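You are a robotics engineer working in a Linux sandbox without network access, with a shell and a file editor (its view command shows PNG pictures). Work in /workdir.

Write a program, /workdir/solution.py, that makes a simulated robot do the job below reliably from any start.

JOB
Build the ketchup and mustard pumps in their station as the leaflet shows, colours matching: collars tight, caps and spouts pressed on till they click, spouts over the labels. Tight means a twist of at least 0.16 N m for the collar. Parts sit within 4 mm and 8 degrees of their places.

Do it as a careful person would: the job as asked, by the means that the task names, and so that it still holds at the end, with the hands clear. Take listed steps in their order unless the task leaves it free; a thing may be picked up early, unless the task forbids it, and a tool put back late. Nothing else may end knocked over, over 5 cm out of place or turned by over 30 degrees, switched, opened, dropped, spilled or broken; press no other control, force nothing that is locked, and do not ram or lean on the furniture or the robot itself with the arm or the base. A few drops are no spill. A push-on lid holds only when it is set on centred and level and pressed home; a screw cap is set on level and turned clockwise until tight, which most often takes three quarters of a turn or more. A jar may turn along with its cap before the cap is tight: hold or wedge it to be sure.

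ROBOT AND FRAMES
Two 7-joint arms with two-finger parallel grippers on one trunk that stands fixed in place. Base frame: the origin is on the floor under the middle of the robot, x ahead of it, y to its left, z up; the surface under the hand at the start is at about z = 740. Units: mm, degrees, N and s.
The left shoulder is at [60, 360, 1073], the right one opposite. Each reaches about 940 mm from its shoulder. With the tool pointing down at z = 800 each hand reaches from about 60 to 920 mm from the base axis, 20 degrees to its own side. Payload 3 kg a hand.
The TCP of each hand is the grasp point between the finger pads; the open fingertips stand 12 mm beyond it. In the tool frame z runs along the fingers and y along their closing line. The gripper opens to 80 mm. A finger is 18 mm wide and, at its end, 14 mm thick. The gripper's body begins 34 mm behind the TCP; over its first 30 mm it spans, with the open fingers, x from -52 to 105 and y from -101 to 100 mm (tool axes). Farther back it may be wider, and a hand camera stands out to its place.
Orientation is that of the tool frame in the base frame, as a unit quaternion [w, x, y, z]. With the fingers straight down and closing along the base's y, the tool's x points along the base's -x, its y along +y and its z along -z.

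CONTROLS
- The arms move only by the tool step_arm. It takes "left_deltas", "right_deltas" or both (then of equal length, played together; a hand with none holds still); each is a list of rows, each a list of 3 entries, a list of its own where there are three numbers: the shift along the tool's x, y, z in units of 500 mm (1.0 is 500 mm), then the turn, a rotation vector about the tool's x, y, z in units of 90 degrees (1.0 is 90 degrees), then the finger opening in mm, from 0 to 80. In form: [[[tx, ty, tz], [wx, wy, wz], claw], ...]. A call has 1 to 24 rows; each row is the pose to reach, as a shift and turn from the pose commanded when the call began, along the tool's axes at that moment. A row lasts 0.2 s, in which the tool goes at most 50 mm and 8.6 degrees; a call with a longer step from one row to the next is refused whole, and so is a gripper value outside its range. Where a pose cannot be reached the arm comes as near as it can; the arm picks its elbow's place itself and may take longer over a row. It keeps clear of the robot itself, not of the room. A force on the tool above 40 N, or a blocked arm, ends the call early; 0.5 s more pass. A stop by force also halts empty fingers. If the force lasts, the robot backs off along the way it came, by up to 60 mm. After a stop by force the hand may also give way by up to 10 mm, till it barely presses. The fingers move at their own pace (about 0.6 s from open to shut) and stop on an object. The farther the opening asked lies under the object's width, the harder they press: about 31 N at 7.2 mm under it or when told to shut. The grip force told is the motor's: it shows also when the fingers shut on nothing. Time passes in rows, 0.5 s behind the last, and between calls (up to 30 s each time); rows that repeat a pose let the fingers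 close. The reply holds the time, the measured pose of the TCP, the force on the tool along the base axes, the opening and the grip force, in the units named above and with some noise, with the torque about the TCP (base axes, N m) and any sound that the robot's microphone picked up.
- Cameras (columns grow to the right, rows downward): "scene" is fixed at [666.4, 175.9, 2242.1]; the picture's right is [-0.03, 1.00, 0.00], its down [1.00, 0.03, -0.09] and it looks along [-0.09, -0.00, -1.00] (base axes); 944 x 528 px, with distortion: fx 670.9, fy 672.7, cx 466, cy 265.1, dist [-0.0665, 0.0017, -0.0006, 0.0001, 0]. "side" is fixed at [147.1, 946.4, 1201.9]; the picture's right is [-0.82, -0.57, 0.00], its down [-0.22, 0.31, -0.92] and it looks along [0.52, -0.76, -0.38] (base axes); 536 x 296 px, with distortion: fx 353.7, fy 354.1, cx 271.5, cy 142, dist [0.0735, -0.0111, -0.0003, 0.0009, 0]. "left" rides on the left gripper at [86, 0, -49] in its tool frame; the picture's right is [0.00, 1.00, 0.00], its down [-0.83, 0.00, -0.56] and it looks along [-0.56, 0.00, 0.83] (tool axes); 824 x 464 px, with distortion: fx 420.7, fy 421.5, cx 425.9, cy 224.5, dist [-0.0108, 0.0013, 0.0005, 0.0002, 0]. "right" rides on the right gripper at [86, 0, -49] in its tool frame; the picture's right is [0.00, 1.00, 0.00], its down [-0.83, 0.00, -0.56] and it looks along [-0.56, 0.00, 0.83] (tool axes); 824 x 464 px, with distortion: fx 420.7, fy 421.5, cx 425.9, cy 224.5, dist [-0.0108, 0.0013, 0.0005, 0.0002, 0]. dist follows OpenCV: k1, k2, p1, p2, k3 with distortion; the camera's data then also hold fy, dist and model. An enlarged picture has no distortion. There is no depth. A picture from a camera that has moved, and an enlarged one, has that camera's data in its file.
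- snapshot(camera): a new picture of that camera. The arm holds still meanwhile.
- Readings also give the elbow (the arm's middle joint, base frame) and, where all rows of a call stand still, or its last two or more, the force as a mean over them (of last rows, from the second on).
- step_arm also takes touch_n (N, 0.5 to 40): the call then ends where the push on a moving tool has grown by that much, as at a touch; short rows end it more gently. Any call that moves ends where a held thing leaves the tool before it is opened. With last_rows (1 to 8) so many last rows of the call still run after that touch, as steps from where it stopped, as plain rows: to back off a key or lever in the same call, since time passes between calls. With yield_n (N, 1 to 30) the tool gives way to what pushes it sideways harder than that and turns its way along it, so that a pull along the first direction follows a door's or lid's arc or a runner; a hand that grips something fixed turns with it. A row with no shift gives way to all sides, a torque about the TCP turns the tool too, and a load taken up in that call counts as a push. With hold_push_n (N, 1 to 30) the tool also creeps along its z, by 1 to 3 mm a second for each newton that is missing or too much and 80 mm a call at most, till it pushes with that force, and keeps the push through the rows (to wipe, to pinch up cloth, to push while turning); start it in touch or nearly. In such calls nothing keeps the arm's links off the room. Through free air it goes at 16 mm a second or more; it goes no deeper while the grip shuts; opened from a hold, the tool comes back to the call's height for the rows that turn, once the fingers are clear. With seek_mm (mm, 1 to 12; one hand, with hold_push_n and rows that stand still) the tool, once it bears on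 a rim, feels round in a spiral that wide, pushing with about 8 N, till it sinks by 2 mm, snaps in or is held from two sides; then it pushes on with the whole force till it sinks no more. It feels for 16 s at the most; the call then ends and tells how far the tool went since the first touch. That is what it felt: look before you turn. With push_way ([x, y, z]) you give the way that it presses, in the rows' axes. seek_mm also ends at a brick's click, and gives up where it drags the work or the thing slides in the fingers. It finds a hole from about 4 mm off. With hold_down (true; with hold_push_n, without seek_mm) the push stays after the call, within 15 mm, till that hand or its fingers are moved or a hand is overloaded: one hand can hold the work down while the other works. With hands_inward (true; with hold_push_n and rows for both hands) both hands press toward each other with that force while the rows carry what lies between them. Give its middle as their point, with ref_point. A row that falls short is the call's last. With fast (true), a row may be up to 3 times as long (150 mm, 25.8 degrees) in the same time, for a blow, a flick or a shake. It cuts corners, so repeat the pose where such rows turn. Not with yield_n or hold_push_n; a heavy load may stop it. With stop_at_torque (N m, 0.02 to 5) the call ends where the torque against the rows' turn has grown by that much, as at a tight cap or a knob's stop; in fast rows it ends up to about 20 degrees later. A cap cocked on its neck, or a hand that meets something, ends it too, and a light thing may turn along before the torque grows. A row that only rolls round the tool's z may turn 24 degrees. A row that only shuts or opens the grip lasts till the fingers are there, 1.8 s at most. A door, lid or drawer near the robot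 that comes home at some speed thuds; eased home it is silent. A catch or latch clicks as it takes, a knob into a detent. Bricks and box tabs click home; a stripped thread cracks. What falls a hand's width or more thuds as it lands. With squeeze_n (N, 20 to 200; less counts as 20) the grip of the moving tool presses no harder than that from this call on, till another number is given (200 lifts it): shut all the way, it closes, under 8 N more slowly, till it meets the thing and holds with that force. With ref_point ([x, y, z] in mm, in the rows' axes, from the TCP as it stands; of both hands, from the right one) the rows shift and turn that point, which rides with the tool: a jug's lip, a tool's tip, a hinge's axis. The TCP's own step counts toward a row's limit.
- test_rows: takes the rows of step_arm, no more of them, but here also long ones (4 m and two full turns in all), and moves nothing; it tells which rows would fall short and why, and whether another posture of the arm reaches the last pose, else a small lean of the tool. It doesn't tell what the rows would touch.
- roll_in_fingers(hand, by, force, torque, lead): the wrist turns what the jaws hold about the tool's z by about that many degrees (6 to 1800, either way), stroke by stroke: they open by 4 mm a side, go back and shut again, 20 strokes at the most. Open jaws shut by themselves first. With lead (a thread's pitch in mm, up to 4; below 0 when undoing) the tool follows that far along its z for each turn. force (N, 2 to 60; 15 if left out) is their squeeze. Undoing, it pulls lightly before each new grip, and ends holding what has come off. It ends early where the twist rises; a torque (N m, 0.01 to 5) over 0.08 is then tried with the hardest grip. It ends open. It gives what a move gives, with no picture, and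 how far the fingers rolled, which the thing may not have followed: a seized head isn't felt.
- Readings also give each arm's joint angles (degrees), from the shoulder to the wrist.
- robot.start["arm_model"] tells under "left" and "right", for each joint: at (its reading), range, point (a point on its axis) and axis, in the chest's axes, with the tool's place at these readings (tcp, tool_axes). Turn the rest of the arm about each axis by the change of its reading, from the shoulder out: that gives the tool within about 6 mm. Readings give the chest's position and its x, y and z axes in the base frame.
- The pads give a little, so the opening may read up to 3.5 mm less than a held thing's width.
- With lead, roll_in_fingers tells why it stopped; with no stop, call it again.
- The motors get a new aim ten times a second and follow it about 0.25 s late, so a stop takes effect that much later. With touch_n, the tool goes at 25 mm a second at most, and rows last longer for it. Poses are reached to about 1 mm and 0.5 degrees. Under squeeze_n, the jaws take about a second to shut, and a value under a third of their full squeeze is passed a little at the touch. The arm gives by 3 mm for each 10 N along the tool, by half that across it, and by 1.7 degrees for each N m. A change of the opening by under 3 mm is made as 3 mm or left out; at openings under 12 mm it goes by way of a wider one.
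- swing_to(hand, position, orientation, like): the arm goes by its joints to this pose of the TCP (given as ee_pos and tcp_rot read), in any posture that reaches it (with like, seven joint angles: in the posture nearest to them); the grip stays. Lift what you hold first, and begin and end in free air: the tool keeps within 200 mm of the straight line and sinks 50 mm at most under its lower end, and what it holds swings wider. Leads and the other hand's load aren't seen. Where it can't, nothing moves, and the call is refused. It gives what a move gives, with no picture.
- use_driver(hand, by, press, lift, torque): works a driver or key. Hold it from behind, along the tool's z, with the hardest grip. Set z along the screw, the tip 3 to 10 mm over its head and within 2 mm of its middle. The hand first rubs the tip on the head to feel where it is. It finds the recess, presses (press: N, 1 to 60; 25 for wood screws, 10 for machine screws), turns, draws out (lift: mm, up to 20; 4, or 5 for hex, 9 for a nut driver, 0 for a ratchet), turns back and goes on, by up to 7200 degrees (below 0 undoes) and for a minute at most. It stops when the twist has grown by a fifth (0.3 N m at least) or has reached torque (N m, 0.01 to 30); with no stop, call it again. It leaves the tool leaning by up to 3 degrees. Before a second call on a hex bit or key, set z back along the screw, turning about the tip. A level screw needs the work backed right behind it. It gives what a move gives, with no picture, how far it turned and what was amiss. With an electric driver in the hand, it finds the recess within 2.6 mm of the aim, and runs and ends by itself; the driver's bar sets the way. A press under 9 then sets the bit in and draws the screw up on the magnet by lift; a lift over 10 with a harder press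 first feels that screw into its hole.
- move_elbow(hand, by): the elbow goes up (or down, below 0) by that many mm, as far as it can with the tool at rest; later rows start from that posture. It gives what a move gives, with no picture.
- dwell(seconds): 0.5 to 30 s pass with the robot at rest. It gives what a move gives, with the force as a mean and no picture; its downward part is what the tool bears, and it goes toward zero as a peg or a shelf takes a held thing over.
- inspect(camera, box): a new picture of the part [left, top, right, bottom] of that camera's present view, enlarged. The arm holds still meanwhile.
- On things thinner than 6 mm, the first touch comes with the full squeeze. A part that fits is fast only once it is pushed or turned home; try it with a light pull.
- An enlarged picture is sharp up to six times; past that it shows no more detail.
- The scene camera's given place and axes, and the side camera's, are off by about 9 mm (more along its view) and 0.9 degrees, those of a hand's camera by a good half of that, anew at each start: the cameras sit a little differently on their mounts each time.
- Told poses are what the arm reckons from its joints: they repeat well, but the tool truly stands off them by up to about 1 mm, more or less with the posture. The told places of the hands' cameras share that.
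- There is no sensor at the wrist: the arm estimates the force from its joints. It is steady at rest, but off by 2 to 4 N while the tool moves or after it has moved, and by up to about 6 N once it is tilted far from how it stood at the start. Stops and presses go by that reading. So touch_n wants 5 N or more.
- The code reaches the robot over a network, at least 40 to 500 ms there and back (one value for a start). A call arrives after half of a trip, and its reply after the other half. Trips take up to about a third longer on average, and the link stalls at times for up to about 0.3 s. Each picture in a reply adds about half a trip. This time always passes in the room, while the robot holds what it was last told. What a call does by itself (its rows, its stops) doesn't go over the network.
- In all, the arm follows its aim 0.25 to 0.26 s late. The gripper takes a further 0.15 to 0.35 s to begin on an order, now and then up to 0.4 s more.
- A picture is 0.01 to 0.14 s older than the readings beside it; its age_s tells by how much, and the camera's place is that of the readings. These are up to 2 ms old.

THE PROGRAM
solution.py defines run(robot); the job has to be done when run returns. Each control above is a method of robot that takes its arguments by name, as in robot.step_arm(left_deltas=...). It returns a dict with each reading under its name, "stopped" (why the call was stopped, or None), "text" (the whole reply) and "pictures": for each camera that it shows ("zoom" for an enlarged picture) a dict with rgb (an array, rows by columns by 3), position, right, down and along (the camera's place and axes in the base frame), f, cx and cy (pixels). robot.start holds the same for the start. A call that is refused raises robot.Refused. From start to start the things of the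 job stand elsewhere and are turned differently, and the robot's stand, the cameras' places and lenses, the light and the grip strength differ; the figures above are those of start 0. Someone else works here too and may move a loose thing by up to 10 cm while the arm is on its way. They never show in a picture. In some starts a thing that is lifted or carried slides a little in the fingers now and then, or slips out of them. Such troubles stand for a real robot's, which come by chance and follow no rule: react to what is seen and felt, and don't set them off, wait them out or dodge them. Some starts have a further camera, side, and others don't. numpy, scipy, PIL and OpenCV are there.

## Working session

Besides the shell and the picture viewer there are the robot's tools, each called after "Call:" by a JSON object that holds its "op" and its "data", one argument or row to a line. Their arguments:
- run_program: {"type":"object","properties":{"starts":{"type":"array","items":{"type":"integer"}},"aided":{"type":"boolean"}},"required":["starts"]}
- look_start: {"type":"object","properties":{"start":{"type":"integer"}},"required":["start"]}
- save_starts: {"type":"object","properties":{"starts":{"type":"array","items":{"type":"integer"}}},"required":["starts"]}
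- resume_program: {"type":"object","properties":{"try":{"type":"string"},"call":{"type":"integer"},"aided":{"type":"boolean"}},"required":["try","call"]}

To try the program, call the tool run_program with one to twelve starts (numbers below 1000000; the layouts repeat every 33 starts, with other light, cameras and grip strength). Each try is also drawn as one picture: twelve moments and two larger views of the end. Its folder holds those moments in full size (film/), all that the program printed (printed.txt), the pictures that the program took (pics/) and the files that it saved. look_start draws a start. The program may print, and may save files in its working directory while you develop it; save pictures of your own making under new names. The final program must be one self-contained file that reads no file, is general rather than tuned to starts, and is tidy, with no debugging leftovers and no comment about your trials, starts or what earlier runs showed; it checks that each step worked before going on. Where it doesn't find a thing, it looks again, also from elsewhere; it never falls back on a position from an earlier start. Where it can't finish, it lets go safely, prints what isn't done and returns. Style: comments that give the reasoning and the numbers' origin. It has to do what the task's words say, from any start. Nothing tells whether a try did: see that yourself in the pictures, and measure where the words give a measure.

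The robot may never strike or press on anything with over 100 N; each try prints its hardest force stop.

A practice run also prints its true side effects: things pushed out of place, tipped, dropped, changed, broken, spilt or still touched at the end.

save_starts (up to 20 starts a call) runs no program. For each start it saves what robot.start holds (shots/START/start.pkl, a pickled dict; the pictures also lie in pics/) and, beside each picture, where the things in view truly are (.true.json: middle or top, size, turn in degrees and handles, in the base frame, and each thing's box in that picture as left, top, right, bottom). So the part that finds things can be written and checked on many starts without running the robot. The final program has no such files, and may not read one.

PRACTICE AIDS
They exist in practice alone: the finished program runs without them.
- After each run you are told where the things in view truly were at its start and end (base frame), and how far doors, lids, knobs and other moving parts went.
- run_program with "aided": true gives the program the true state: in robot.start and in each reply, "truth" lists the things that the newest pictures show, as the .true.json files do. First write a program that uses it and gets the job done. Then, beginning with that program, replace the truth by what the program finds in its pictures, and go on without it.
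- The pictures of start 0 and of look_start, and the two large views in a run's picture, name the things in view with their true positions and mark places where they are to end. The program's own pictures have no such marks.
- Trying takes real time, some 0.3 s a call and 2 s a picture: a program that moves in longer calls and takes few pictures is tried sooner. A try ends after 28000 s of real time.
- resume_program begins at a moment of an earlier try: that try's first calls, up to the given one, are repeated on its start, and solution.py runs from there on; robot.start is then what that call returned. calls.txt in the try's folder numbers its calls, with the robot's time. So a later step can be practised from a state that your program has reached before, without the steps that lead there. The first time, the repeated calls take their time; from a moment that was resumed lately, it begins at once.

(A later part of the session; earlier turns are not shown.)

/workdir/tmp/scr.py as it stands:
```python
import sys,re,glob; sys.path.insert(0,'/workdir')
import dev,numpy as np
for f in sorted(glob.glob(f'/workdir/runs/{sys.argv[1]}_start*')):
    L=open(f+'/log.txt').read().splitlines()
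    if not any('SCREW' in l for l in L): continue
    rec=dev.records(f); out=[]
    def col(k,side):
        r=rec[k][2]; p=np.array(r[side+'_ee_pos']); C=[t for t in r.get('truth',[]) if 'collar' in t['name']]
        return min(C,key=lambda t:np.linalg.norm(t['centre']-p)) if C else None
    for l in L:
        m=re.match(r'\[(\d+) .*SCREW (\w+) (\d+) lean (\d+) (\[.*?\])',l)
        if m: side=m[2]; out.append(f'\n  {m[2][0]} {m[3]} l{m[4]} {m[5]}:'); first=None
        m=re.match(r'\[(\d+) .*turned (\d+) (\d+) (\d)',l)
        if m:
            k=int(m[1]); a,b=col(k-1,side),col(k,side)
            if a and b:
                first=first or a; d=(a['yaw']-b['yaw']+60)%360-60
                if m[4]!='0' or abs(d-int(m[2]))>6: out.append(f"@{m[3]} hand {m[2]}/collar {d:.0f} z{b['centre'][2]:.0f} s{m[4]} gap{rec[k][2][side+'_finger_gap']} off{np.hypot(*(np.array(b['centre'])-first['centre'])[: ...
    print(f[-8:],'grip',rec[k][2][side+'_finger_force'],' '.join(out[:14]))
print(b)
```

Call:
{"op": "run_program", "data": {
  "starts": [19,20,21,22,24,25,26,27,28,29],
  "aided": true
}}

```text
start 19: the program ran to its end; ended at 1145 s after 606 calls; force stops 0; side effects: none; picture: runs/032_start19/film.png
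truly, at the start (base frame, mm): sauce station middle [715.0, -66.0, 787.0], turned -90.0 degrees; pump body middle [774.0, 331.0, 807.0], turned -91.0 degrees; valve ball middle [801.0, 250.0, 755.0], turned 33.0 degrees; valve ball middle [574.0, -158.0, 747.0], turned 40.0 degrees; spring middle [811.0, -27.0, 775.0], turned -114.0 degrees; plunger middle [838.0, 19.0, 777.0], turned -174.0 degrees; pump body middle [774.0, -397.0, 807.0], turned -89.0 degrees; valve ball middle [658.0, -371.0, 755.0], turned 104.0 degrees; valve ball middle [688.0, -328.0, 755.0], turned -126.0 degrees; spring middle [815.0, -143.0, 775.0], turned -75.0 degrees; plunger middle [523.0, -256.0, 777.0], turned 166.0 degrees; collar middle [567.0, -65.0, 749.0], turned 51.0 degrees; plunger cap middle [538.0, 66.0, 751.0], turned 55.0 degrees; spout middle [542.0, 339.0, 754.0], turned -172.0 degrees; collar middle [890.0, -333.0, 749.0], turned -177.0 degrees; plunger cap middle [535.0, -351.0, 751.0], turned 178.0 degrees
truly, at the end (base frame, mm): sauce station middle [715.0, -66.0, 787.0], turned -91.0 degrees; pump body middle [717.0, -1.0, 806.0], turned -91.0 degrees; plunger middle [733.0, -1.0, 869.0], turned 86.0 degrees; pump body middle [715.0, -132.0, 806.0], turned -91.0 degrees; plunger middle [731.0, -132.0, 869.0], turned 159.0 degrees; collar middle [733.0, -1.0, 853.0], turned 45.0 degrees; plunger cap middle [733.0, -1.0, 906.0], turned 59.0 degrees; spout middle [657.0, 0.0, 870.0], turned -91.0 degrees; collar middle [731.0, -132.0, 853.0], turned -152.0 degrees; plunger cap middle [731.0, -132.0, 906.0], turned 1.0 degrees; spout middle [655.0, -131.0, 870.0], turned -90.0 degrees
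Both pumps are built.

start 20: the program ran to its end; ended at 1799 s after 717 calls; force stops 0; side effects: none; picture: runs/032_start20/film.png
truly, at the start (base frame, mm): sauce station middle [703.0, 22.0, 787.0], turned -92.0 degrees; pump body middle [770.0, 345.0, 807.0], turned -90.0 degrees; valve ball middle [690.0, 378.0, 755.0], turned 19.0 degrees; valve ball middle [610.0, 63.0, 747.0], turned 98.0 degrees; spring middle [887.0, 27.0, 775.0], turned 94.0 degrees; plunger middle [823.0, 218.0, 785.0], turned -52.0 degrees; pump body middle [747.0, -367.0, 807.0], turned -89.0 degrees; valve ball middle [834.0, -111.0, 747.0], turned 38.0 degrees; spring middle [554.0, -102.0, 775.0], turned 23.0 degrees; plunger middle [548.0, 32.0, 777.0], turned -123.0 degrees; collar middle [559.0, 199.0, 757.0], turned 15.0 degrees; plunger cap middle [583.0, 371.0, 759.0], turned -135.0 degrees; spout middle [686.0, 483.0, 752.0], turned 70.0 degrees; collar middle [865.0, -55.0, 749.0], turned 140.0 degrees; plunger cap middle [639.0, -277.0, 759.0], turned -110.0 degrees; spout middle [620.0, -355.0, 760.0], turned -59.0 degrees
truly, at the end (base frame, mm): sauce station middle [703.0, 22.0, 787.0], turned -92.0 degrees; pump body middle [706.0, 87.0, 806.0], turned -92.0 degrees; valve ball middle [722.0, 86.0, 763.0], turned -141.0 degrees; valve ball middle [673.0, 88.0, 847.0], turned 82.0 degrees; spring middle [722.0, 86.0, 796.0], turned -11.0 degrees; plunger middle [722.0, 86.0, 869.0], turned -130.0 degrees; pump body middle [702.0, -45.0, 806.0], turned -92.0 degrees; valve ball middle [808.0, -68.0, 747.0], turned -12.0 degrees; spring middle [719.0, -46.0, 796.0], turned 17.0 degrees; plunger middle [718.0, -45.0, 869.0],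 turned -128.0 degrees; collar middle [722.0, 86.0, 853.0], turned -69.0 degrees; plunger cap middle [722.0, 86.0, 906.0], turned -135.0 degrees; spout middle [686.0, 483.0, 752.0], turned 70.0 degrees; collar middle [718.0, -45.0, 853.0], turned -102.0 degrees; plunger cap middle [718.0, -45.0, 906.0], turned -86.0 degrees; spout middle [620.0, -355.0, 760.0], turned -59.0 degrees
yellow pump's outlet ball: no hand gets at the steel ball
yellow pump's outlet ball: no hand gets at the steel ball
yellow pump's outlet ball: no hand gets at the steel ball
yellow pump's outlet ball: no hand gets at the steel ball
yellow pump's outlet ball: the steel ball is nowhere to be seen
yellow pump's outlet ball: the steel ball is nowhere to be seen
cut short in dev

start 21: the program ran to its end; ended at 820 s after 447 calls; force stops 0; side effects: sp collar red on the floor; picture: runs/032_start21/film.png
truly, at the start (base frame, mm): sauce station middle [681.0, -80.0, 787.0], turned 3.0 degrees; pump body middle [772.0, 340.0, 807.0], turned -90.0 degrees; valve ball middle [562.0, 48.0, 747.0], turned 170.0 degrees; valve ball middle [623.0, 55.0, 747.0], turned -130.0 degrees; spring middle [597.0, 107.0, 775.0], turned 34.0 degrees; plunger middle [688.0, 112.0, 777.0], turned -145.0 degrees; pump body middle [818.0, -432.0, 807.0], turned -82.0 degrees; valve ball middle [778.0, -326.0, 755.0], turned 94.0 degrees; valve ball middle [720.0, -285.0, 755.0], turned -148.0 degrees; spring middle [640.0, -198.0, 775.0], turned 74.0 degrees; plunger middle [623.0, -371.0, 785.0], turned -75.0 degrees; collar middle [848.0, 221.0, 754.0], turned -171.0 degrees; plunger cap middle [677.0, 39.0, 751.0], turned -48.0 degrees; spout middle [563.0, 374.0, 760.0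], turned 34.0 degrees; collar middle [543.0, -311.0, 749.0], turned 7.0 degrees; plunger cap middle [879.0, -302.0, 756.0], turned -151.0 degrees
truly, at the end (base frame, mm): sauce station middle [681.0, -79.0, 787.0], turned 2.0 degrees; pump body middle [614.0, -80.0, 806.0], turned 2.0 degrees; valve ball middle [562.0, 48.0, 747.0], turned 170.0 degrees; spring middle [615.0, -63.0, 796.0], turned 37.0 degrees; plunger middle [614.0, -64.0, 869.0], turned -141.0 degrees; pump body middle [747.0, -76.0, 806.0], turned 2.0 degrees; valve ball middle [747.0, -60.0, 763.0], turned 134.0 degrees; valve ball middle [720.0, -285.0, 755.0], turned -148.0 degrees; spring middle [747.0, -59.0, 796.0], turned -15.0 degrees; plunger middle [747.0, -60.0, 869.0], turned -68.0 degrees; collar middle [151.0, -796.0, 9.0], turned 25.0 degrees; plunger cap middle [677.0, 39.0, 751.0], turned -48.0 degrees; spout middle [563.0, 374.0, 760.0], turned 34.0 degrees; collar middle [543.0, -311.0, 749.0], turned 7.0 degrees; plunger cap middle [879.0, -302.0, 756.0], turned -151.0 degrees; spout middle [669.0, -476.0, 760.0], turned -156.0 degrees
red pump's collar: the red collar slipped out of the left hand
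red pump's collar: the fingers got no hold of the collar
red pump's collar: the fingers got no hold of the collar
red pump's collar: the fingers got no hold of the collar
red pump's collar: the fingers got no hold of the collar
red pump's collar: the fingers got no hold of the collar
red pump's collar: the fingers got no hold of the collar
red pump's collar: the fingers got no hold of the collar
red pump's collar: the fingers got no hold of the collar
red pump's collar: the fingers got no hold of the collar
Not done: red pump's collar, yellow pump's collar, red pump's cap, yellow pump's cap, red pump's outlet ball, yellow pump's outlet ball, red pump's spout, yellow pump's spout

start 22: the program ran to its end; ended at 1321 s after 661 calls; force stops 0; side effects: none; picture: runs/032_start22/film.png
truly, at the start (base frame, mm): sauce station middle [712.0, 14.0, 787.0], turned -90.0 degrees; pump body middle [604.0, 499.0, 779.0], turned 13.0 degrees; valve ball middle [547.0, -139.0, 747.0], turned 81.0 degrees; valve ball middle [508.0, 344.0, 747.0], turned 142.0 degrees; spring middle [870.0, 160.0, 775.0], turned 24.0 degrees; plunger middle [683.0, 224.0, 785.0], turned -16.0 degrees; pump body middle [810.0, -355.0, 807.0], turned -92.0 degrees; valve ball middle [522.0, -298.0, 747.0], turned 44.0 degrees; valve ball middle [506.0, -261.0, 747.0], turned 8.0 degrees; spring middle [862.0, 27.0, 775.0], turned -160.0 degrees; plunger middle [874.0, -200.0, 785.0], turned -72.0 degrees; collar middle [569.0, 24.0, 749.0], turned -84.0 degrees; plunger cap middle [721.0, 314.0, 759.0], turned -48.0 degrees; spout middle [564.0, 162.0, 752.0], turned 106.0 degrees; collar middle [743.0, -257.0, 757.0], turned 160.0 degrees; plunger cap middle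 [595.0, -46.0, 751.0], turned -99.0 degrees
truly, at the end (base frame, mm): sauce station middle [713.0, 15.0, 787.0], turned -90.0 degrees; pump body middle [714.0, 80.0, 806.0], turned -90.0 degrees; valve ball middle [730.0, 80.0, 763.0], turned 104.0 degrees; spring middle [731.0, 79.0, 796.0], turned 31.0 degrees; plunger middle [730.0, 80.0, 869.0], turned 32.0 degrees; pump body middle [714.0, -52.0, 806.0], turned -90.0 degrees; spring middle [731.0, -52.0, 796.0], turned 97.0 degrees; plunger middle [730.0, -52.0, 869.0], turned -31.0 degrees; collar middle [730.0, 80.0, 853.0], turned -90.0 degrees; plunger cap middle [730.0, 80.0, 906.0], turned 34.0 degrees; spout middle [654.0, 80.0, 870.0], turned -90.0 degrees; collar middle [730.0, -52.0, 853.0], turned 73.0 degrees; plunger cap middle [730.0, -52.0, 906.0], turned -94.0 degrees; spout middle [655.0, -52.0, 870.0], turned -91.0 degrees
yellow pump's spout: the left hand got no hold of the yellow spout
yellow pump's spout: the left hand got no hold of the yellow spout
yellow pump's spout: the yellow spout has to be taken anew
Both pumps are built.

start 24: the program ran to its end; ended at 1811 s after 720 calls; force stops 0; side effects: none; picture: runs/032_start24/film.png
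truly, at the start (base frame, mm): sauce station middle [704.0, 162.0, 787.0], turned -88.0 degrees; pump body middle [770.0, 495.0, 807.0], turned -90.0 degrees; valve ball middle [560.0, 244.0, 747.0], turned 77.0 degrees; valve ball middle [686.0, 562.0, 755.0], turned -45.0 degrees; spring middle [808.0, 108.0, 775.0], turned 148.0 degrees; plunger middle [717.0, 329.0, 785.0], turned 40.0 degrees; pump body middle [770.0, -195.0, 807.0], turned -90.0 degrees; valve ball middle [600.0, 263.0, 747.0], turned 79.0 degrees; valve ball middle [877.0, -112.0, 747.0], turned -143.0 degrees; spring middle [593.0, 85.0, 775.0], turned -167.0 degrees; plunger middle [591.0, 180.0, 777.0], turned 0.0 degrees; collar middle [519.0, 402.0, 749.0], turned -113.0 degrees; plunger cap middle [935.0, 474.0, 751.0], turned 69.0 degrees; spout middle [837.0, 373.0, 757.0], turned 20.0 degrees; collar middle [608.0, -316.0, 749.0], turned 127.0 degrees; plunger cap middle [554.0, 24.0, 751.0], turned 179.0 degrees
truly, at the end (base frame, mm): sauce station middle [704.0, 162.0, 787.0], turned -88.0 degrees; pump body middle [701.0, 227.0, 806.0], turned -88.0 degrees; valve ball middle [723.0, 97.0, 763.0], turned -143.0 degrees; valve ball middle [717.0, 228.0, 763.0], turned -172.0 degrees; spring middle [718.0, 227.0, 796.0], turned -30.0 degrees; plunger middle [717.0, 228.0, 869.0], turned 96.0 degrees; pump body middle [707.0, 96.0, 806.0], turned -88.0 degrees; valve ball middle [600.0, 263.0, 747.0], turned 79.0 degrees; valve ball middle [877.0, -112.0, 747.0], turned -143.0 degrees; spring middle [724.0, 96.0, 796.0], turned -163.0 degrees; plunger middle [724.0, 96.0, 869.0], turned 5.0 degrees; collar middle [717.0, 228.0, 853.0], turned -102.0 degrees; plunger cap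 middle [935.0, 474.0, 751.0], turned 69.0 degrees; spout middle [837.0, 373.0, 757.0], turned 20.0 degrees; collar middle [723.0, 97.0, 853.0], turned 56.0 degrees; plunger cap middle [554.0, 24.0, 751.0], turned 179.0 degrees
yellow pump's barrel ball: no hand gets at the steel ball
red pump's cap: no hand gets at the red cap
red pump's cap: no hand gets at the red cap
red pump's cap: no hand gets at the red cap
red pump's cap: no hand gets at the red cap
red pump's cap: the red cap is nowhere to be seen
red pump's cap: the red cap is nowhere to be seen
cut short in dev

start 25: the program ran to its end; ended at 1357 s after 640 calls; force stops 0; side effects: none; picture: runs/032_start25/film.png
truly, at the start (base frame, mm): sauce station middle [670.0, 50.0, 787.0], turned -90.0 degrees; pump body middle [834.0, 377.0, 777.0], turned -105.0 degrees; valve ball middle [788.0, 534.0, 747.0], turned 44.0 degrees; valve ball middle [754.0, 96.0, 747.0], turned 28.0 degrees; spring middle [609.0, 441.0, 783.0], turned 127.0 degrees; plunger middle [542.0, 409.0, 785.0], turned 112.0 degrees; pump body middle [717.0, -283.0, 807.0], turned -89.0 degrees; valve ball middle [556.0, -53.0, 747.0], turned -38.0 degrees; valve ball middle [456.0, -112.0, 747.0], turned 146.0 degrees; spring middle [786.0, -32.0, 775.0], turned -163.0 degrees; plunger middle [858.0, -260.0, 777.0], turned 3.0 degrees; collar middle [695.0, 218.0, 755.0], turned 79.0 degrees; plunger cap middle [569.0, 514.0, 751.0], turned -88.0 degrees; spout middle [548.0, 121.0, 752.0], turned -151.0 degrees; collar middle [680.0, -125.0, 757.0], turned -70.0 degrees; plunger cap middle [790.0, -178.0, 756.0], turned -17.0 degrees
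truly, at the end (base frame, mm): sauce station middle [670.0, 50.0, 787.0], turned -90.0 degrees; pump body middle [672.0, 115.0, 806.0], turned -90.0 degrees; valve ball middle [688.0, 115.0, 763.0], turned 30.0 degrees; spring middle [689.0, 115.0, 796.0], turned 163.0 degrees; plunger middle [688.0, 115.0, 869.0], turned 116.0 degrees; pump body middle [671.0, -15.0, 806.0], turned -90.0 degrees; spring middle [687.0, -15.0, 796.0], turned -175.0 degrees; plunger middle [687.0, -16.0, 869.0], turned -5.0 degrees; collar middle [688.0, 115.0, 853.0], turned 33.0 degrees; plunger cap middle [688.0, 115.0, 906.0], turned -91.0 degrees; spout middle [612.0, 115.0, 870.0], turned -90.0 degrees; collar middle [687.0, -15.0, 853.0], turned -29.0 degrees; plunger cap middle [687.0, -16.0, 906.0], turned -24.0 degrees; spout middle [612.0, -15.0, 870.0], turned -90.0 degrees
Both pumps are built.

start 26: the program ran to its end; ended at 1207 s after 625 calls; force stops 0; side effects: none; picture: runs/032_start26/film.png
truly, at the start (base frame, mm): sauce station middle [679.0, -61.0, 787.0], turned -89.0 degrees; pump body middle [720.0, 295.0, 807.0], turned -90.0 degrees; valve ball middle [827.0, 206.0, 747.0], turned -37.0 degrees; spring middle [529.0, -3.0, 775.0], turned 54.0 degrees; plunger middle [531.0, 245.0, 785.0], turned 170.0 degrees; pump body middle [708.0, -387.0, 807.0], turned -91.0 degrees; valve ball middle [824.0, -450.0, 747.0], turned -117.0 degrees; valve ball middle [525.0, -163.0, 747.0], turned -108.0 degrees; spring middle [815.0, -241.0, 775.0], turned 175.0 degrees; plunger middle [782.0, -160.0, 777.0], turned 120.0 degrees; collar middle [466.0, 232.0, 749.0], turned 82.0 degrees; plunger cap middle [512.0, 91.0, 751.0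], turned -176.0 degrees; spout middle [604.0, 402.0, 752.0], turned 124.0 degrees; collar middle [864.0, -303.0, 749.0], turned -57.0 degrees; plunger cap middle [540.0, -514.0, 751.0], turned 88.0 degrees; spout middle [530.0, -237.0, 760.0], turned 159.0 degrees
truly, at the end (base frame, mm): sauce station middle [686.0, -61.0, 787.0], turned -87.0 degrees; pump body middle [684.0, 4.0, 806.0], turned -87.0 degrees; spring middle [701.0, 5.0, 796.0], turned 55.0 degrees; plunger middle [700.0, 5.0, 869.0], turned 175.0 degrees; pump body middle [691.0, -127.0, 806.0], turned -87.0 degrees; valve ball middle [707.0, -126.0, 763.0], turned -66.0 degrees; valve ball middle [658.0, -129.0, 847.0], turned 80.0 degrees; spring middle [707.0, -126.0, 796.0], turned 180.0 degrees; plunger middle [707.0, -126.0, 869.0], turned 114.0 degrees; collar middle [700.0, 5.0, 853.0], turned 82.0 degrees; plunger cap middle [700.0, 5.0, 906.0], turned 142.0 degrees; spout middle [624.0, 1.0, 870.0], turned -86.0 degrees; collar middle [707.0, -126.0, 853.0], turned 60.0 degrees; plunger cap middle [707.0, -126.0, 906.0], turned -46.0 degrees; spout middle [631.0, -130.0, 870.0], turned -87.0 degrees
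Both pumps are built.

start 27: the program ran to its end; ended at 1393 s after 723 calls; force stops 0; side effects: none; picture: runs/032_start27/film.png
truly, at the start (base frame, mm): sauce station middle [656.0, 161.0, 787.0], turned -89.0 degrees; pump body middle [748.0, 537.0, 807.0], turned -87.0 degrees; valve ball middle [515.0, 247.0, 747.0], turned -151.0 degrees; valve ball middle [569.0, 83.0, 747.0], turned -93.0 degrees; spring middle [838.0, 170.0, 775.0], turned -68.0 degrees; plunger middle [533.0, 195.0, 777.0], turned -31.0 degrees; pump body middle [623.0, -320.0, 783.0], turned 62.0 degrees; valve ball middle [558.0, 284.0, 747.0], turned -136.0 degrees; valve ball middle [553.0, -155.0, 755.0], turned -51.0 degrees; spring middle [763.0, -71.0, 783.0], turned -91.0 degrees; plunger middle [655.0, -106.0, 785.0], turned 29.0 degrees; collar middle [486.0, 415.0, 749.0], turned -60.0 degrees; plunger cap middle [645.0, 374.0, 759.0], turned -9.0 degrees; spout middle [799.0, 261.0, 752.0], turned 144.0 degrees; collar middle [781.0, 118.0, 749.0], turned 75.0 degrees; plunger cap middle [828.0, -148.0, 751.0], turned 165.0 degrees
truly, at the end (base frame, mm): sauce station middle [656.0, 161.0, 787.0], turned -90.0 degrees; pump body middle [657.0, 228.0, 806.0], turned -90.0 degrees; valve ball middle [624.0, 228.0, 847.0], turned 62.0 degrees; spring middle [674.0, 229.0, 796.0], turned -105.0 degrees; plunger middle [673.0, 228.0, 869.0], turned -27.0 degrees; pump body middle [658.0, 96.0, 806.0], turned -90.0 degrees; valve ball middle [673.0, 228.0, 763.0], turned 154.0 degrees; spring middle [674.0, 97.0, 796.0], turned -113.0 degrees; plunger middle [674.0, 97.0, 869.0], turned -54.0 degrees; collar middle [673.0, 228.0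, 853.0], turned -54.0 degrees; plunger cap middle [673.0, 228.0, 906.0], turned 50.0 degrees; spout middle [598.0, 228.0, 870.0], turned -90.0 degrees; collar middle [674.0, 97.0, 853.0], turned -69.0 degrees; plunger cap middle [674.0, 97.0, 906.0], turned 145.0 degrees; spout middle [598.0, 97.0, 870.0], turned -91.0 degrees
red pump's spout: the red spout has to be taken anew
Both pumps are built.

start 28: the program ran to its end; ended at 835 s after 502 calls; force stops 0; side effects: none; picture: runs/032_start28/film.png
truly, at the start (base frame, mm): sauce station middle [702.0, 123.0, 787.0], turned -85.0 degrees; pump body middle [720.0, 445.0, 807.0], turned -90.0 degrees; valve ball middle [857.0, 476.0, 747.0], turned 3.0 degrees; valve ball middle [799.0, 457.0, 747.0], turned 127.0 degrees; spring middle [876.0, 350.0, 775.0], turned 169.0 degrees; plunger middle [812.0, 287.0, 777.0], turned -174.0 degrees; pump body middle [742.0, -274.0, 807.0], turned -97.0 degrees; valve ball middle [587.0, -293.0, 755.0], turned -31.0 degrees; valve ball middle [542.0, -54.0, 747.0], turned 145.0 degrees; spring middle [550.0, 143.0, 775.0], turned -116.0 degrees; plunger middle [692.0, -47.0, 777.0], turned -104.0 degrees; collar middle [469.0, 313.0, 749.0], turned 47.0 degrees; plunger cap middle [868.0, 272.0, 751.0], turned -14.0 degrees; spout middle [563.0, 473.0, 760.0], turned 166.0 degrees; collar middle [544.0, -175.0, 757.0], turned -12.0 degrees; plunger cap middle [482.0, -243.0, 751.0], turned -112.0 degrees
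truly, at the end (base frame, mm): sauce station middle [702.0, 123.0, 787.0], turned -85.0 degrees; pump body middle [696.0, 188.0, 806.0], turned -86.0 degrees; valve ball middle [712.0, 190.0, 763.0], turned 45.0 degrees; valve ball middle [799.0, 457.0, 747.0], turned 127.0 degrees; spring middle [876.0, 350.0, 775.0], turned 169.0 degrees; plunger middle [812.0, 287.0, 777.0], turned -174.0 degrees; pump body middle [706.0, 57.0, 806.0], turned -85.0 degrees; valve ball middle [542.0, -54.0, 747.0], turned 145.0 degrees; spring middle [713.0, 189.0, 796.0], turned -118.0 degrees; plunger middle [692.0, -47.0, 777.0], turned -104.0 degrees; collar middle [469.0, 313.0, 749.0], turned 47.0 degrees; plunger cap middle [868.0, 272.0, 751.0], turned -14.0 degrees; spout middle [563.0, 473.0, 760.0], turned 166.0 degrees; collar middle [544.0, -175.0, 757.0], turned -12.0 degrees; plunger cap middle [482.0, -243.0, 751.0], turned -112.0 degrees; spout middle [499.0, 32.0, 752.0], turned -8.0 degrees
yellow pump's spring: the steel spring is nowhere to be seen
yellow pump's spring: the steel spring is nowhere to be seen
cut short in dev

start 29: the program ran to its end; ended at 2220 s after 749 calls; force stops 0; side effects: none; picture: runs/032_start29/film.png
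truly, at the start (base frame, mm): sauce station middle [720.0, -100.0, 787.0], turned -90.0 degrees; pump body middle [770.0, 245.0, 807.0], turned -90.0 degrees; valve ball middle [842.0, -29.0, 747.0], turned 103.0 degrees; valve ball middle [696.0, 358.0, 747.0], turned -111.0 degrees; spring middle [562.0, 134.0, 783.0], turned 89.0 degrees; plunger middle [603.0, 165.0, 785.0], turned -135.0 degrees; pump body middle [770.0, -445.0, 807.0], turned -90.0 degrees; valve ball middle [812.0, -125.0, 747.0], turned -163.0 degrees; valve ball middle [840.0, -184.0, 747.0], turned -108.0 degrees; spring middle [526.0, -369.0, 775.0], turned 24.0 degrees; plunger middle [556.0, -195.0, 777.0], turned -154.0 degrees; collar middle [582.0, -84.0, 749.0], turned 131.0 degrees; plunger cap middle [534.0, 201.0, 751.0], turned 128.0 degrees; spout middle [630.0, 366.0, 752.0], turned -32.0 degrees; collar middle [548.0, -426.0, 755.0], turned -22.0 degrees; plunger cap middle [618.0, -186.0, 751.0], turned -22.0 degrees
truly, at the end (base frame, mm): sauce station middle [720.0, -100.0, 787.0], turned -90.0 degrees; pump body middle [721.0, -34.0, 806.0], turned -90.0 degrees; valve ball middle [842.0, -29.0, 747.0], turned 103.0 degrees; spring middle [738.0, -34.0, 796.0], turned 85.0 degrees; plunger middle [737.0, -34.0, 869.0], turned -136.0 degrees; pump body middle [721.0, -166.0, 806.0], turned -91.0 degrees; valve ball middle [812.0, -125.0, 747.0], turned -163.0 degrees; spring middle [737.0, -167.0, 796.0], turned 46.0 degrees; plunger middle [737.0, -166.0, 869.0], turned -103.0 degrees; collar middle [737.0, -34.0, 853.0], turned 130.0 degrees; plunger cap middle [737.0, -34.0, 906.0], turned 125.0 degrees; spout middle [630.0, 366.0, 752.0], turned -32.0 degrees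; collar middle [737.0, -167.0, 853.0], turned 9.0 degrees; plunger cap middle [737.0, -166.0, 906.0], turned -52.0 degrees; spout middle [745.0, -578.0, 752.0], turned 138.0 degrees
yellow pump's barrel ball: no hand gets at the steel ball
yellow pump's barrel ball: no hand gets at the steel ball
red pump's outlet ball: no hand gets at the steel ball
red pump's outlet ball: no hand gets at the steel ball
red pump's outlet ball: no hand gets at the steel ball
red pump's outlet ball: no hand gets at the steel ball
red pump's outlet ball: no hand gets at the steel ball
red pump's outlet ball: the steel ball is nowhere to be seen
red pump's outlet ball: no hand gets at the steel ball
red pump's outlet ball: the steel ball is nowhere to be seen
cut short in dev
```

```bash
cd /workdir; ls; ls src; wc -l src/*
```

```text
__pycache__
build.py
calib_t.py
chk_hand.py
dev.py
ed.py
exp.py
exp2.py
kin.py
meas.py
mods.py
mont.py
pics
rect.py
rp.py
runs
sf2.py
shapefit.py
shots
show.py
solution.py
src
start0
sv.py
t1.py
t_cal.py
t_find.py
t_plan.py
t_views.py
t_world.py
tf.sh
tl.py
tmp
a_geometry.py
b_kinematics.py
c_solids.py
d_shapes.py
e_views.py
f_fitting.py
g_finding.py
h_calibration.py
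i_arm.py
j_cell.py
j_steps.py
k_planning.py
l_handling.py
m_screwing.py
n_job.py
   117 src/a_geometry.py
   124 src/b_kinematics.py
   122 src/c_solids.py
    81 src/d_shapes.py
   123 src/e_views.py
   160 src/f_fitting.py
   204 src/g_finding.py
    72 src/h_calibration.py
   241 src/i_arm.py
   203 src/j_cell.py
    42 src/j_steps.py
   269 src/k_planning.py
   221 src/l_handling.py
    81 src/m_screwing.py
   105 src/n_job.py
  2165 total
```

```bash
cd /workdir; for s in 19 20 21 22 24 25 26 27 28 29; do echo "== $s"; tail -1 runs/032_start$s/log.txt; grep PRINT runs/032_start$s/log.txt | cut -c1-200; done; python tmp/scr.py 032; grep leant runs/032*/log.txt | head
```

```text
== 19
[606 1145s] real 2642 s, cpu 212 s, rss 277 MB
[606 1145s] PRINT Both pumps are built.
== 20
[717 1799s] real 3549 s, cpu 715 s, rss 257 MB
[516 1334s] PRINT yellow pump's outlet ball: no hand gets at the steel ball
[529 1386s] PRINT yellow pump's outlet ball: no hand gets at the steel ball
[541 1435s] PRINT yellow pump's outlet ball: no hand gets at the steel ball
[553 1487s] PRINT yellow pump's outlet ball: no hand gets at the steel ball
[646 1665s] PRINT yellow pump's outlet ball: the steel ball is nowhere to be seen
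[717 1799s] PRINT yellow pump's outlet ball: the steel ball is nowhere to be seen
== 21
[447 820s] real 1942 s, cpu 260 s, rss 295 MB
[256 400s] PRINT red pump's collar: the red collar slipped out of the left hand
[366 581s] PRINT red pump's collar: the fingers got no hold of the collar
[375 603s] PRINT red pump's collar: the fingers got no hold of the collar
[385 632s] PRINT red pump's collar: the fingers got no hold of the collar
[395 661s] PRINT red pump's collar: the fingers got no hold of the collar
[404 691s] PRINT red pump's collar: the fingers got no hold of the collar
[413 719s] PRINT red pump's collar: the fingers got no hold of the collar
[423 750s] PRINT red pump's collar: the fingers got no hold of the collar
[433 781s] PRINT red pump's collar: the fingers got no hold of the collar
[443 812s] PRINT red pump's collar: the fingers got no hold of the collar
[447 820s] PRINT Not done: red pump's collar, yellow pump's collar, red pump's cap, yellow pump's cap, red pump's outlet ball, yellow pump's outlet ball, red pump's spout, yellow pump's spout
== 22
[661 1321s] real 2988 s, cpu 240 s, rss 259 MB
[569 1135s] PRINT yellow pump's spout: the left hand got no hold of the yellow spout
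[580 1160s] PRINT yellow pump's spout: the left hand got no hold of the yellow spout
[608 1210s] PRINT yellow pump's spout: the yellow spout has to be taken anew
[661 1321s] PRINT Both pumps are built.
== 24
[720 1810s] real 3657 s, cpu 1046 s, rss 302 MB
[175 388s] PRINT yellow pump's barrel ball: no hand gets at the steel ball
[525 1318s] PRINT red pump's cap: no hand gets at the red cap
[539 1388s] PRINT red pump's cap: no hand gets at the red cap
[551 1442s] PRINT red pump's cap: no hand gets at the red cap
[563 1494s] PRINT red pump's cap: no hand gets at the red cap
[649 1674s] PRINT red pump's cap: the red cap is nowhere to be seen
[720 1810s] PRINT red pump's cap: the red cap is nowhere to be seen
== 25
[640 1356s] real 2866 s, cpu 219 s, rss 284 MB
[640 1356s] PRINT Both pumps are built.
== 26
[625 1207s] real 2712 s, cpu 203 s, rss 299 MB
[625 1207s] PRINT Both pumps are built.
== 27
[723 1393s] real 2965 s, cpu 283 s, rss 291 MB
[613 1182s] PRINT red pump's spout: the red spout has to be taken anew
[723 1393s] PRINT Both pumps are built.
== 28
[502 835s] real 1908 s, cpu 243 s, rss 304 MB
[418 690s] PRINT yellow pump's spring: the steel spring is nowhere to be seen
[502 835s] PRINT yellow pump's spring: the steel spring is nowhere to be seen
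== 29
[749 2219s] real 4626 s, cpu 1574 s, rss 277 MB
[176 454s] PRINT yellow pump's barrel ball: no hand gets at the steel ball
[196 545s] PRINT yellow pump's barrel ball: no hand gets at the steel ball
[521 1572s] PRINT red pump's outlet ball: no hand gets at the steel ball
[534 1655s] PRINT red pump's outlet ball: no hand gets at the steel ball
[549 1716s] PRINT red pump's outlet ball: no hand gets at the steel ball
[561 1772s] PRINT red pump's outlet ball: no hand gets at the steel ball
[573 1827s] PRINT red pump's outlet ball: no hand gets at the steel ball
[666 2029s] PRINT red pump's outlet ball: the steel ball is nowhere to be seen
[666 2029s] PRINT red pump's outlet ball: no hand gets at the steel ball
[749 2219s] PRINT red pump's outlet ball: the steel ball is nowhere to be seen
_start19 grip 42.9 
  r 100 l40 [ 1.2 -1.5 20.3]: @1073 hand 72/collar 67 z853 s1 gap39.7 off1; @1077 hand 4/collar -2 z853 s2 gap40.3 off2; @1081 hand 4/collar 1 z853 s3 gap40.3 off2; 
  r 100 l40 [ 1.2 -1.5 20.3]: @1090 hand 88/collar 78 z853 s1 gap39.7 off1; @1092 hand 2/collar -1 z853 s2 gap40.3 off0; @1095 hand 3/collar -1 z854 s3 gap40.3 off0;
_start20 grip 40.4 
  r 80 l40 [ 1.2 -1.5 20.3]: @1082 hand 41/collar 41 z853 s1 gap40.3 off1; @1084 hand 2/collar -2 z853 s2 gap39.5 off2; @1087 hand 3/collar 0 z853 s3 gap39.5 off2; 
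  r 100 l40 [ 1.2 -1.5 20.3]: @1065 hand 63/collar 63 z853 s1 gap40.3 off0; @1077 hand 12/collar 9 z853 s2 gap40.3 off1; @1080 hand 3/collar -2 z853 s3 gap40.3 off2;
_start21 grip 0.0 
  r 80 l45 [ 0.  0. 15.]: 
  r 80 l45 [ 0.  0. 15.]: 
  l 80 l45 [-1.6  1.4 14.1]: 
  r 80 l45 [ 0.  0. 15.]: 
  r 80 l40 [ 1.7 -1.  20.3]: 
  r 60 l40 [ 0.   1.9 20.3]: 
  l 80 l45 [-1.6  1.4 14.1]: 
  r 40 l45 [ 0.7 -2.  14.1]: 
  l 40 l40 [-0.7 -1.8 17.3]:
_start22 grip 25.1 
  r 100 l40 [ 1.7 -1.  20.3]: @1078 hand 77/collar 70 z854 s1 gap40.0 off1; @1097 hand 19/collar -1 z853 s2 gap40.4 off1; @1119 hand 22/collar 0 z853 s3 gap40.6 off1; 
  r 100 l40 [ 1.2 -1.5 20.3]: @1078 hand 74/collar 55 z853 s1 gap40.0 off1; @1094 hand 16/collar -1 z853 s2 gap40.6 off1; @1111 hand 17/collar -1 z853 s3 gap40.6 off1;
_start24 grip 26.9 
  l 40 l40 [-3.3  1.9 13.6]: @1084 hand 5/collar 4 z853 s1 gap40.6 off0; @1085 hand 1/collar -1 z853 s2 gap40.0 off0; @1087 hand 3/collar 0 z853 s3 gap40.2 off0; 
  r 80 l40 [ 1.2 -1.5 20.3]: @1055 hand 15/collar 15 z853 s1 gap40.6 off2; @1092 hand 37/collar 24 z853 s1 gap40.5 off1; @1095 hand 3/collar -1 z853 s2 gap40.0 off4; @1098 hand 4/collar 1 z853 s3 gap40.0 off1;
_start25 grip 31.6 
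  r 80 l40 [ 1.2 -1.5 20.3]: @1087 hand 46/collar 19 z853 s1 gap40.0 off1; @1088 hand 1/collar -1 z853 s2 gap40.7 off1; @1091 hand 3/collar 0 z853 s3 gap40.7 off1; 
  r 100 l40 [ 1.2 -1.5 20.3]: @1084 hand 85/collar 81 z853 s1 gap39.9 off1; @1085 hand 1/collar 0 z853 s2 gap40.5 off1; @1088 hand 3/collar -2 z853 s3 gap40.7 off1;
_start26 grip 27.3 
  r 100 l40 [ 1.5 -1.2 20.3]: @1092 hand 62/collar 54 z853 s1 gap40.4 off1; @1094 hand 3/collar -1 z853 s1 gap40.4 off1; @1116 hand 22/collar 0 z853 s2 gap40.8 off1; @1137 hand 21/collar 0 z853 s3 gap40.4 off0; 
  r 80 l40 [ 0.7 -1.8 20.3]: @1008 hand 45/collar 46 z854 s1 gap40.8 off0; @1077 hand 69/collar 69 z853 s1 gap40.4 off0; @1088 hand 11/collar 5 z853 s2 gap40.4 off0; @1099 hand 11/collar 3 z853 s3 gap40.4 off0;
_start27 grip 42.3 
  l 80 l45 [ 0.  0. 15.]: @1071 hand 30/collar 30 z853 s1 gap39.8 off1; @1072 hand 1/collar 0 z853 s2 gap40.0 off1; @1073 hand 2/collar 0 z853 s3 gap40.0 off1; 
  r 100 l40 [ 1.2 -1.5 20.3]: @1076 hand 75/collar 74 z853 s1 gap40.9 off1; @1083 hand 6/collar 3 z853 s2 gap39.8 off2; @1089 hand 7/collar -1 z853 s3 gap39.8 off2;
_start29 grip 35.9 
  r 100 l40 [ 1.2 -1.5 20.3]: @1073 hand 72/collar 73 z853 s1 gap40.3 off0; @1090 hand 17/collar 11 z853 s2 gap39.8 off0; @1093 hand 3/collar -3 z853 s3 gap40.8 off1; 
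  r 80 l40 [ 0.7 -1.8 20.3]: @1080 hand 41/collar 38 z853 s1 gap40.8 off0; @1082 hand 2/collar 0 z853 s2 gap40.3 off1; @1084 hand 2/collar 0 z853 s3 gap40.3 off1;
{'name': 'collar', 'centre': [736.0, -167.0, 853.0], 'size': [42.0, 42.0, 18.0], 'yaw': 9.0, 'tilt': 0, 'foot_top_z': [844.0, 862.0]}
```

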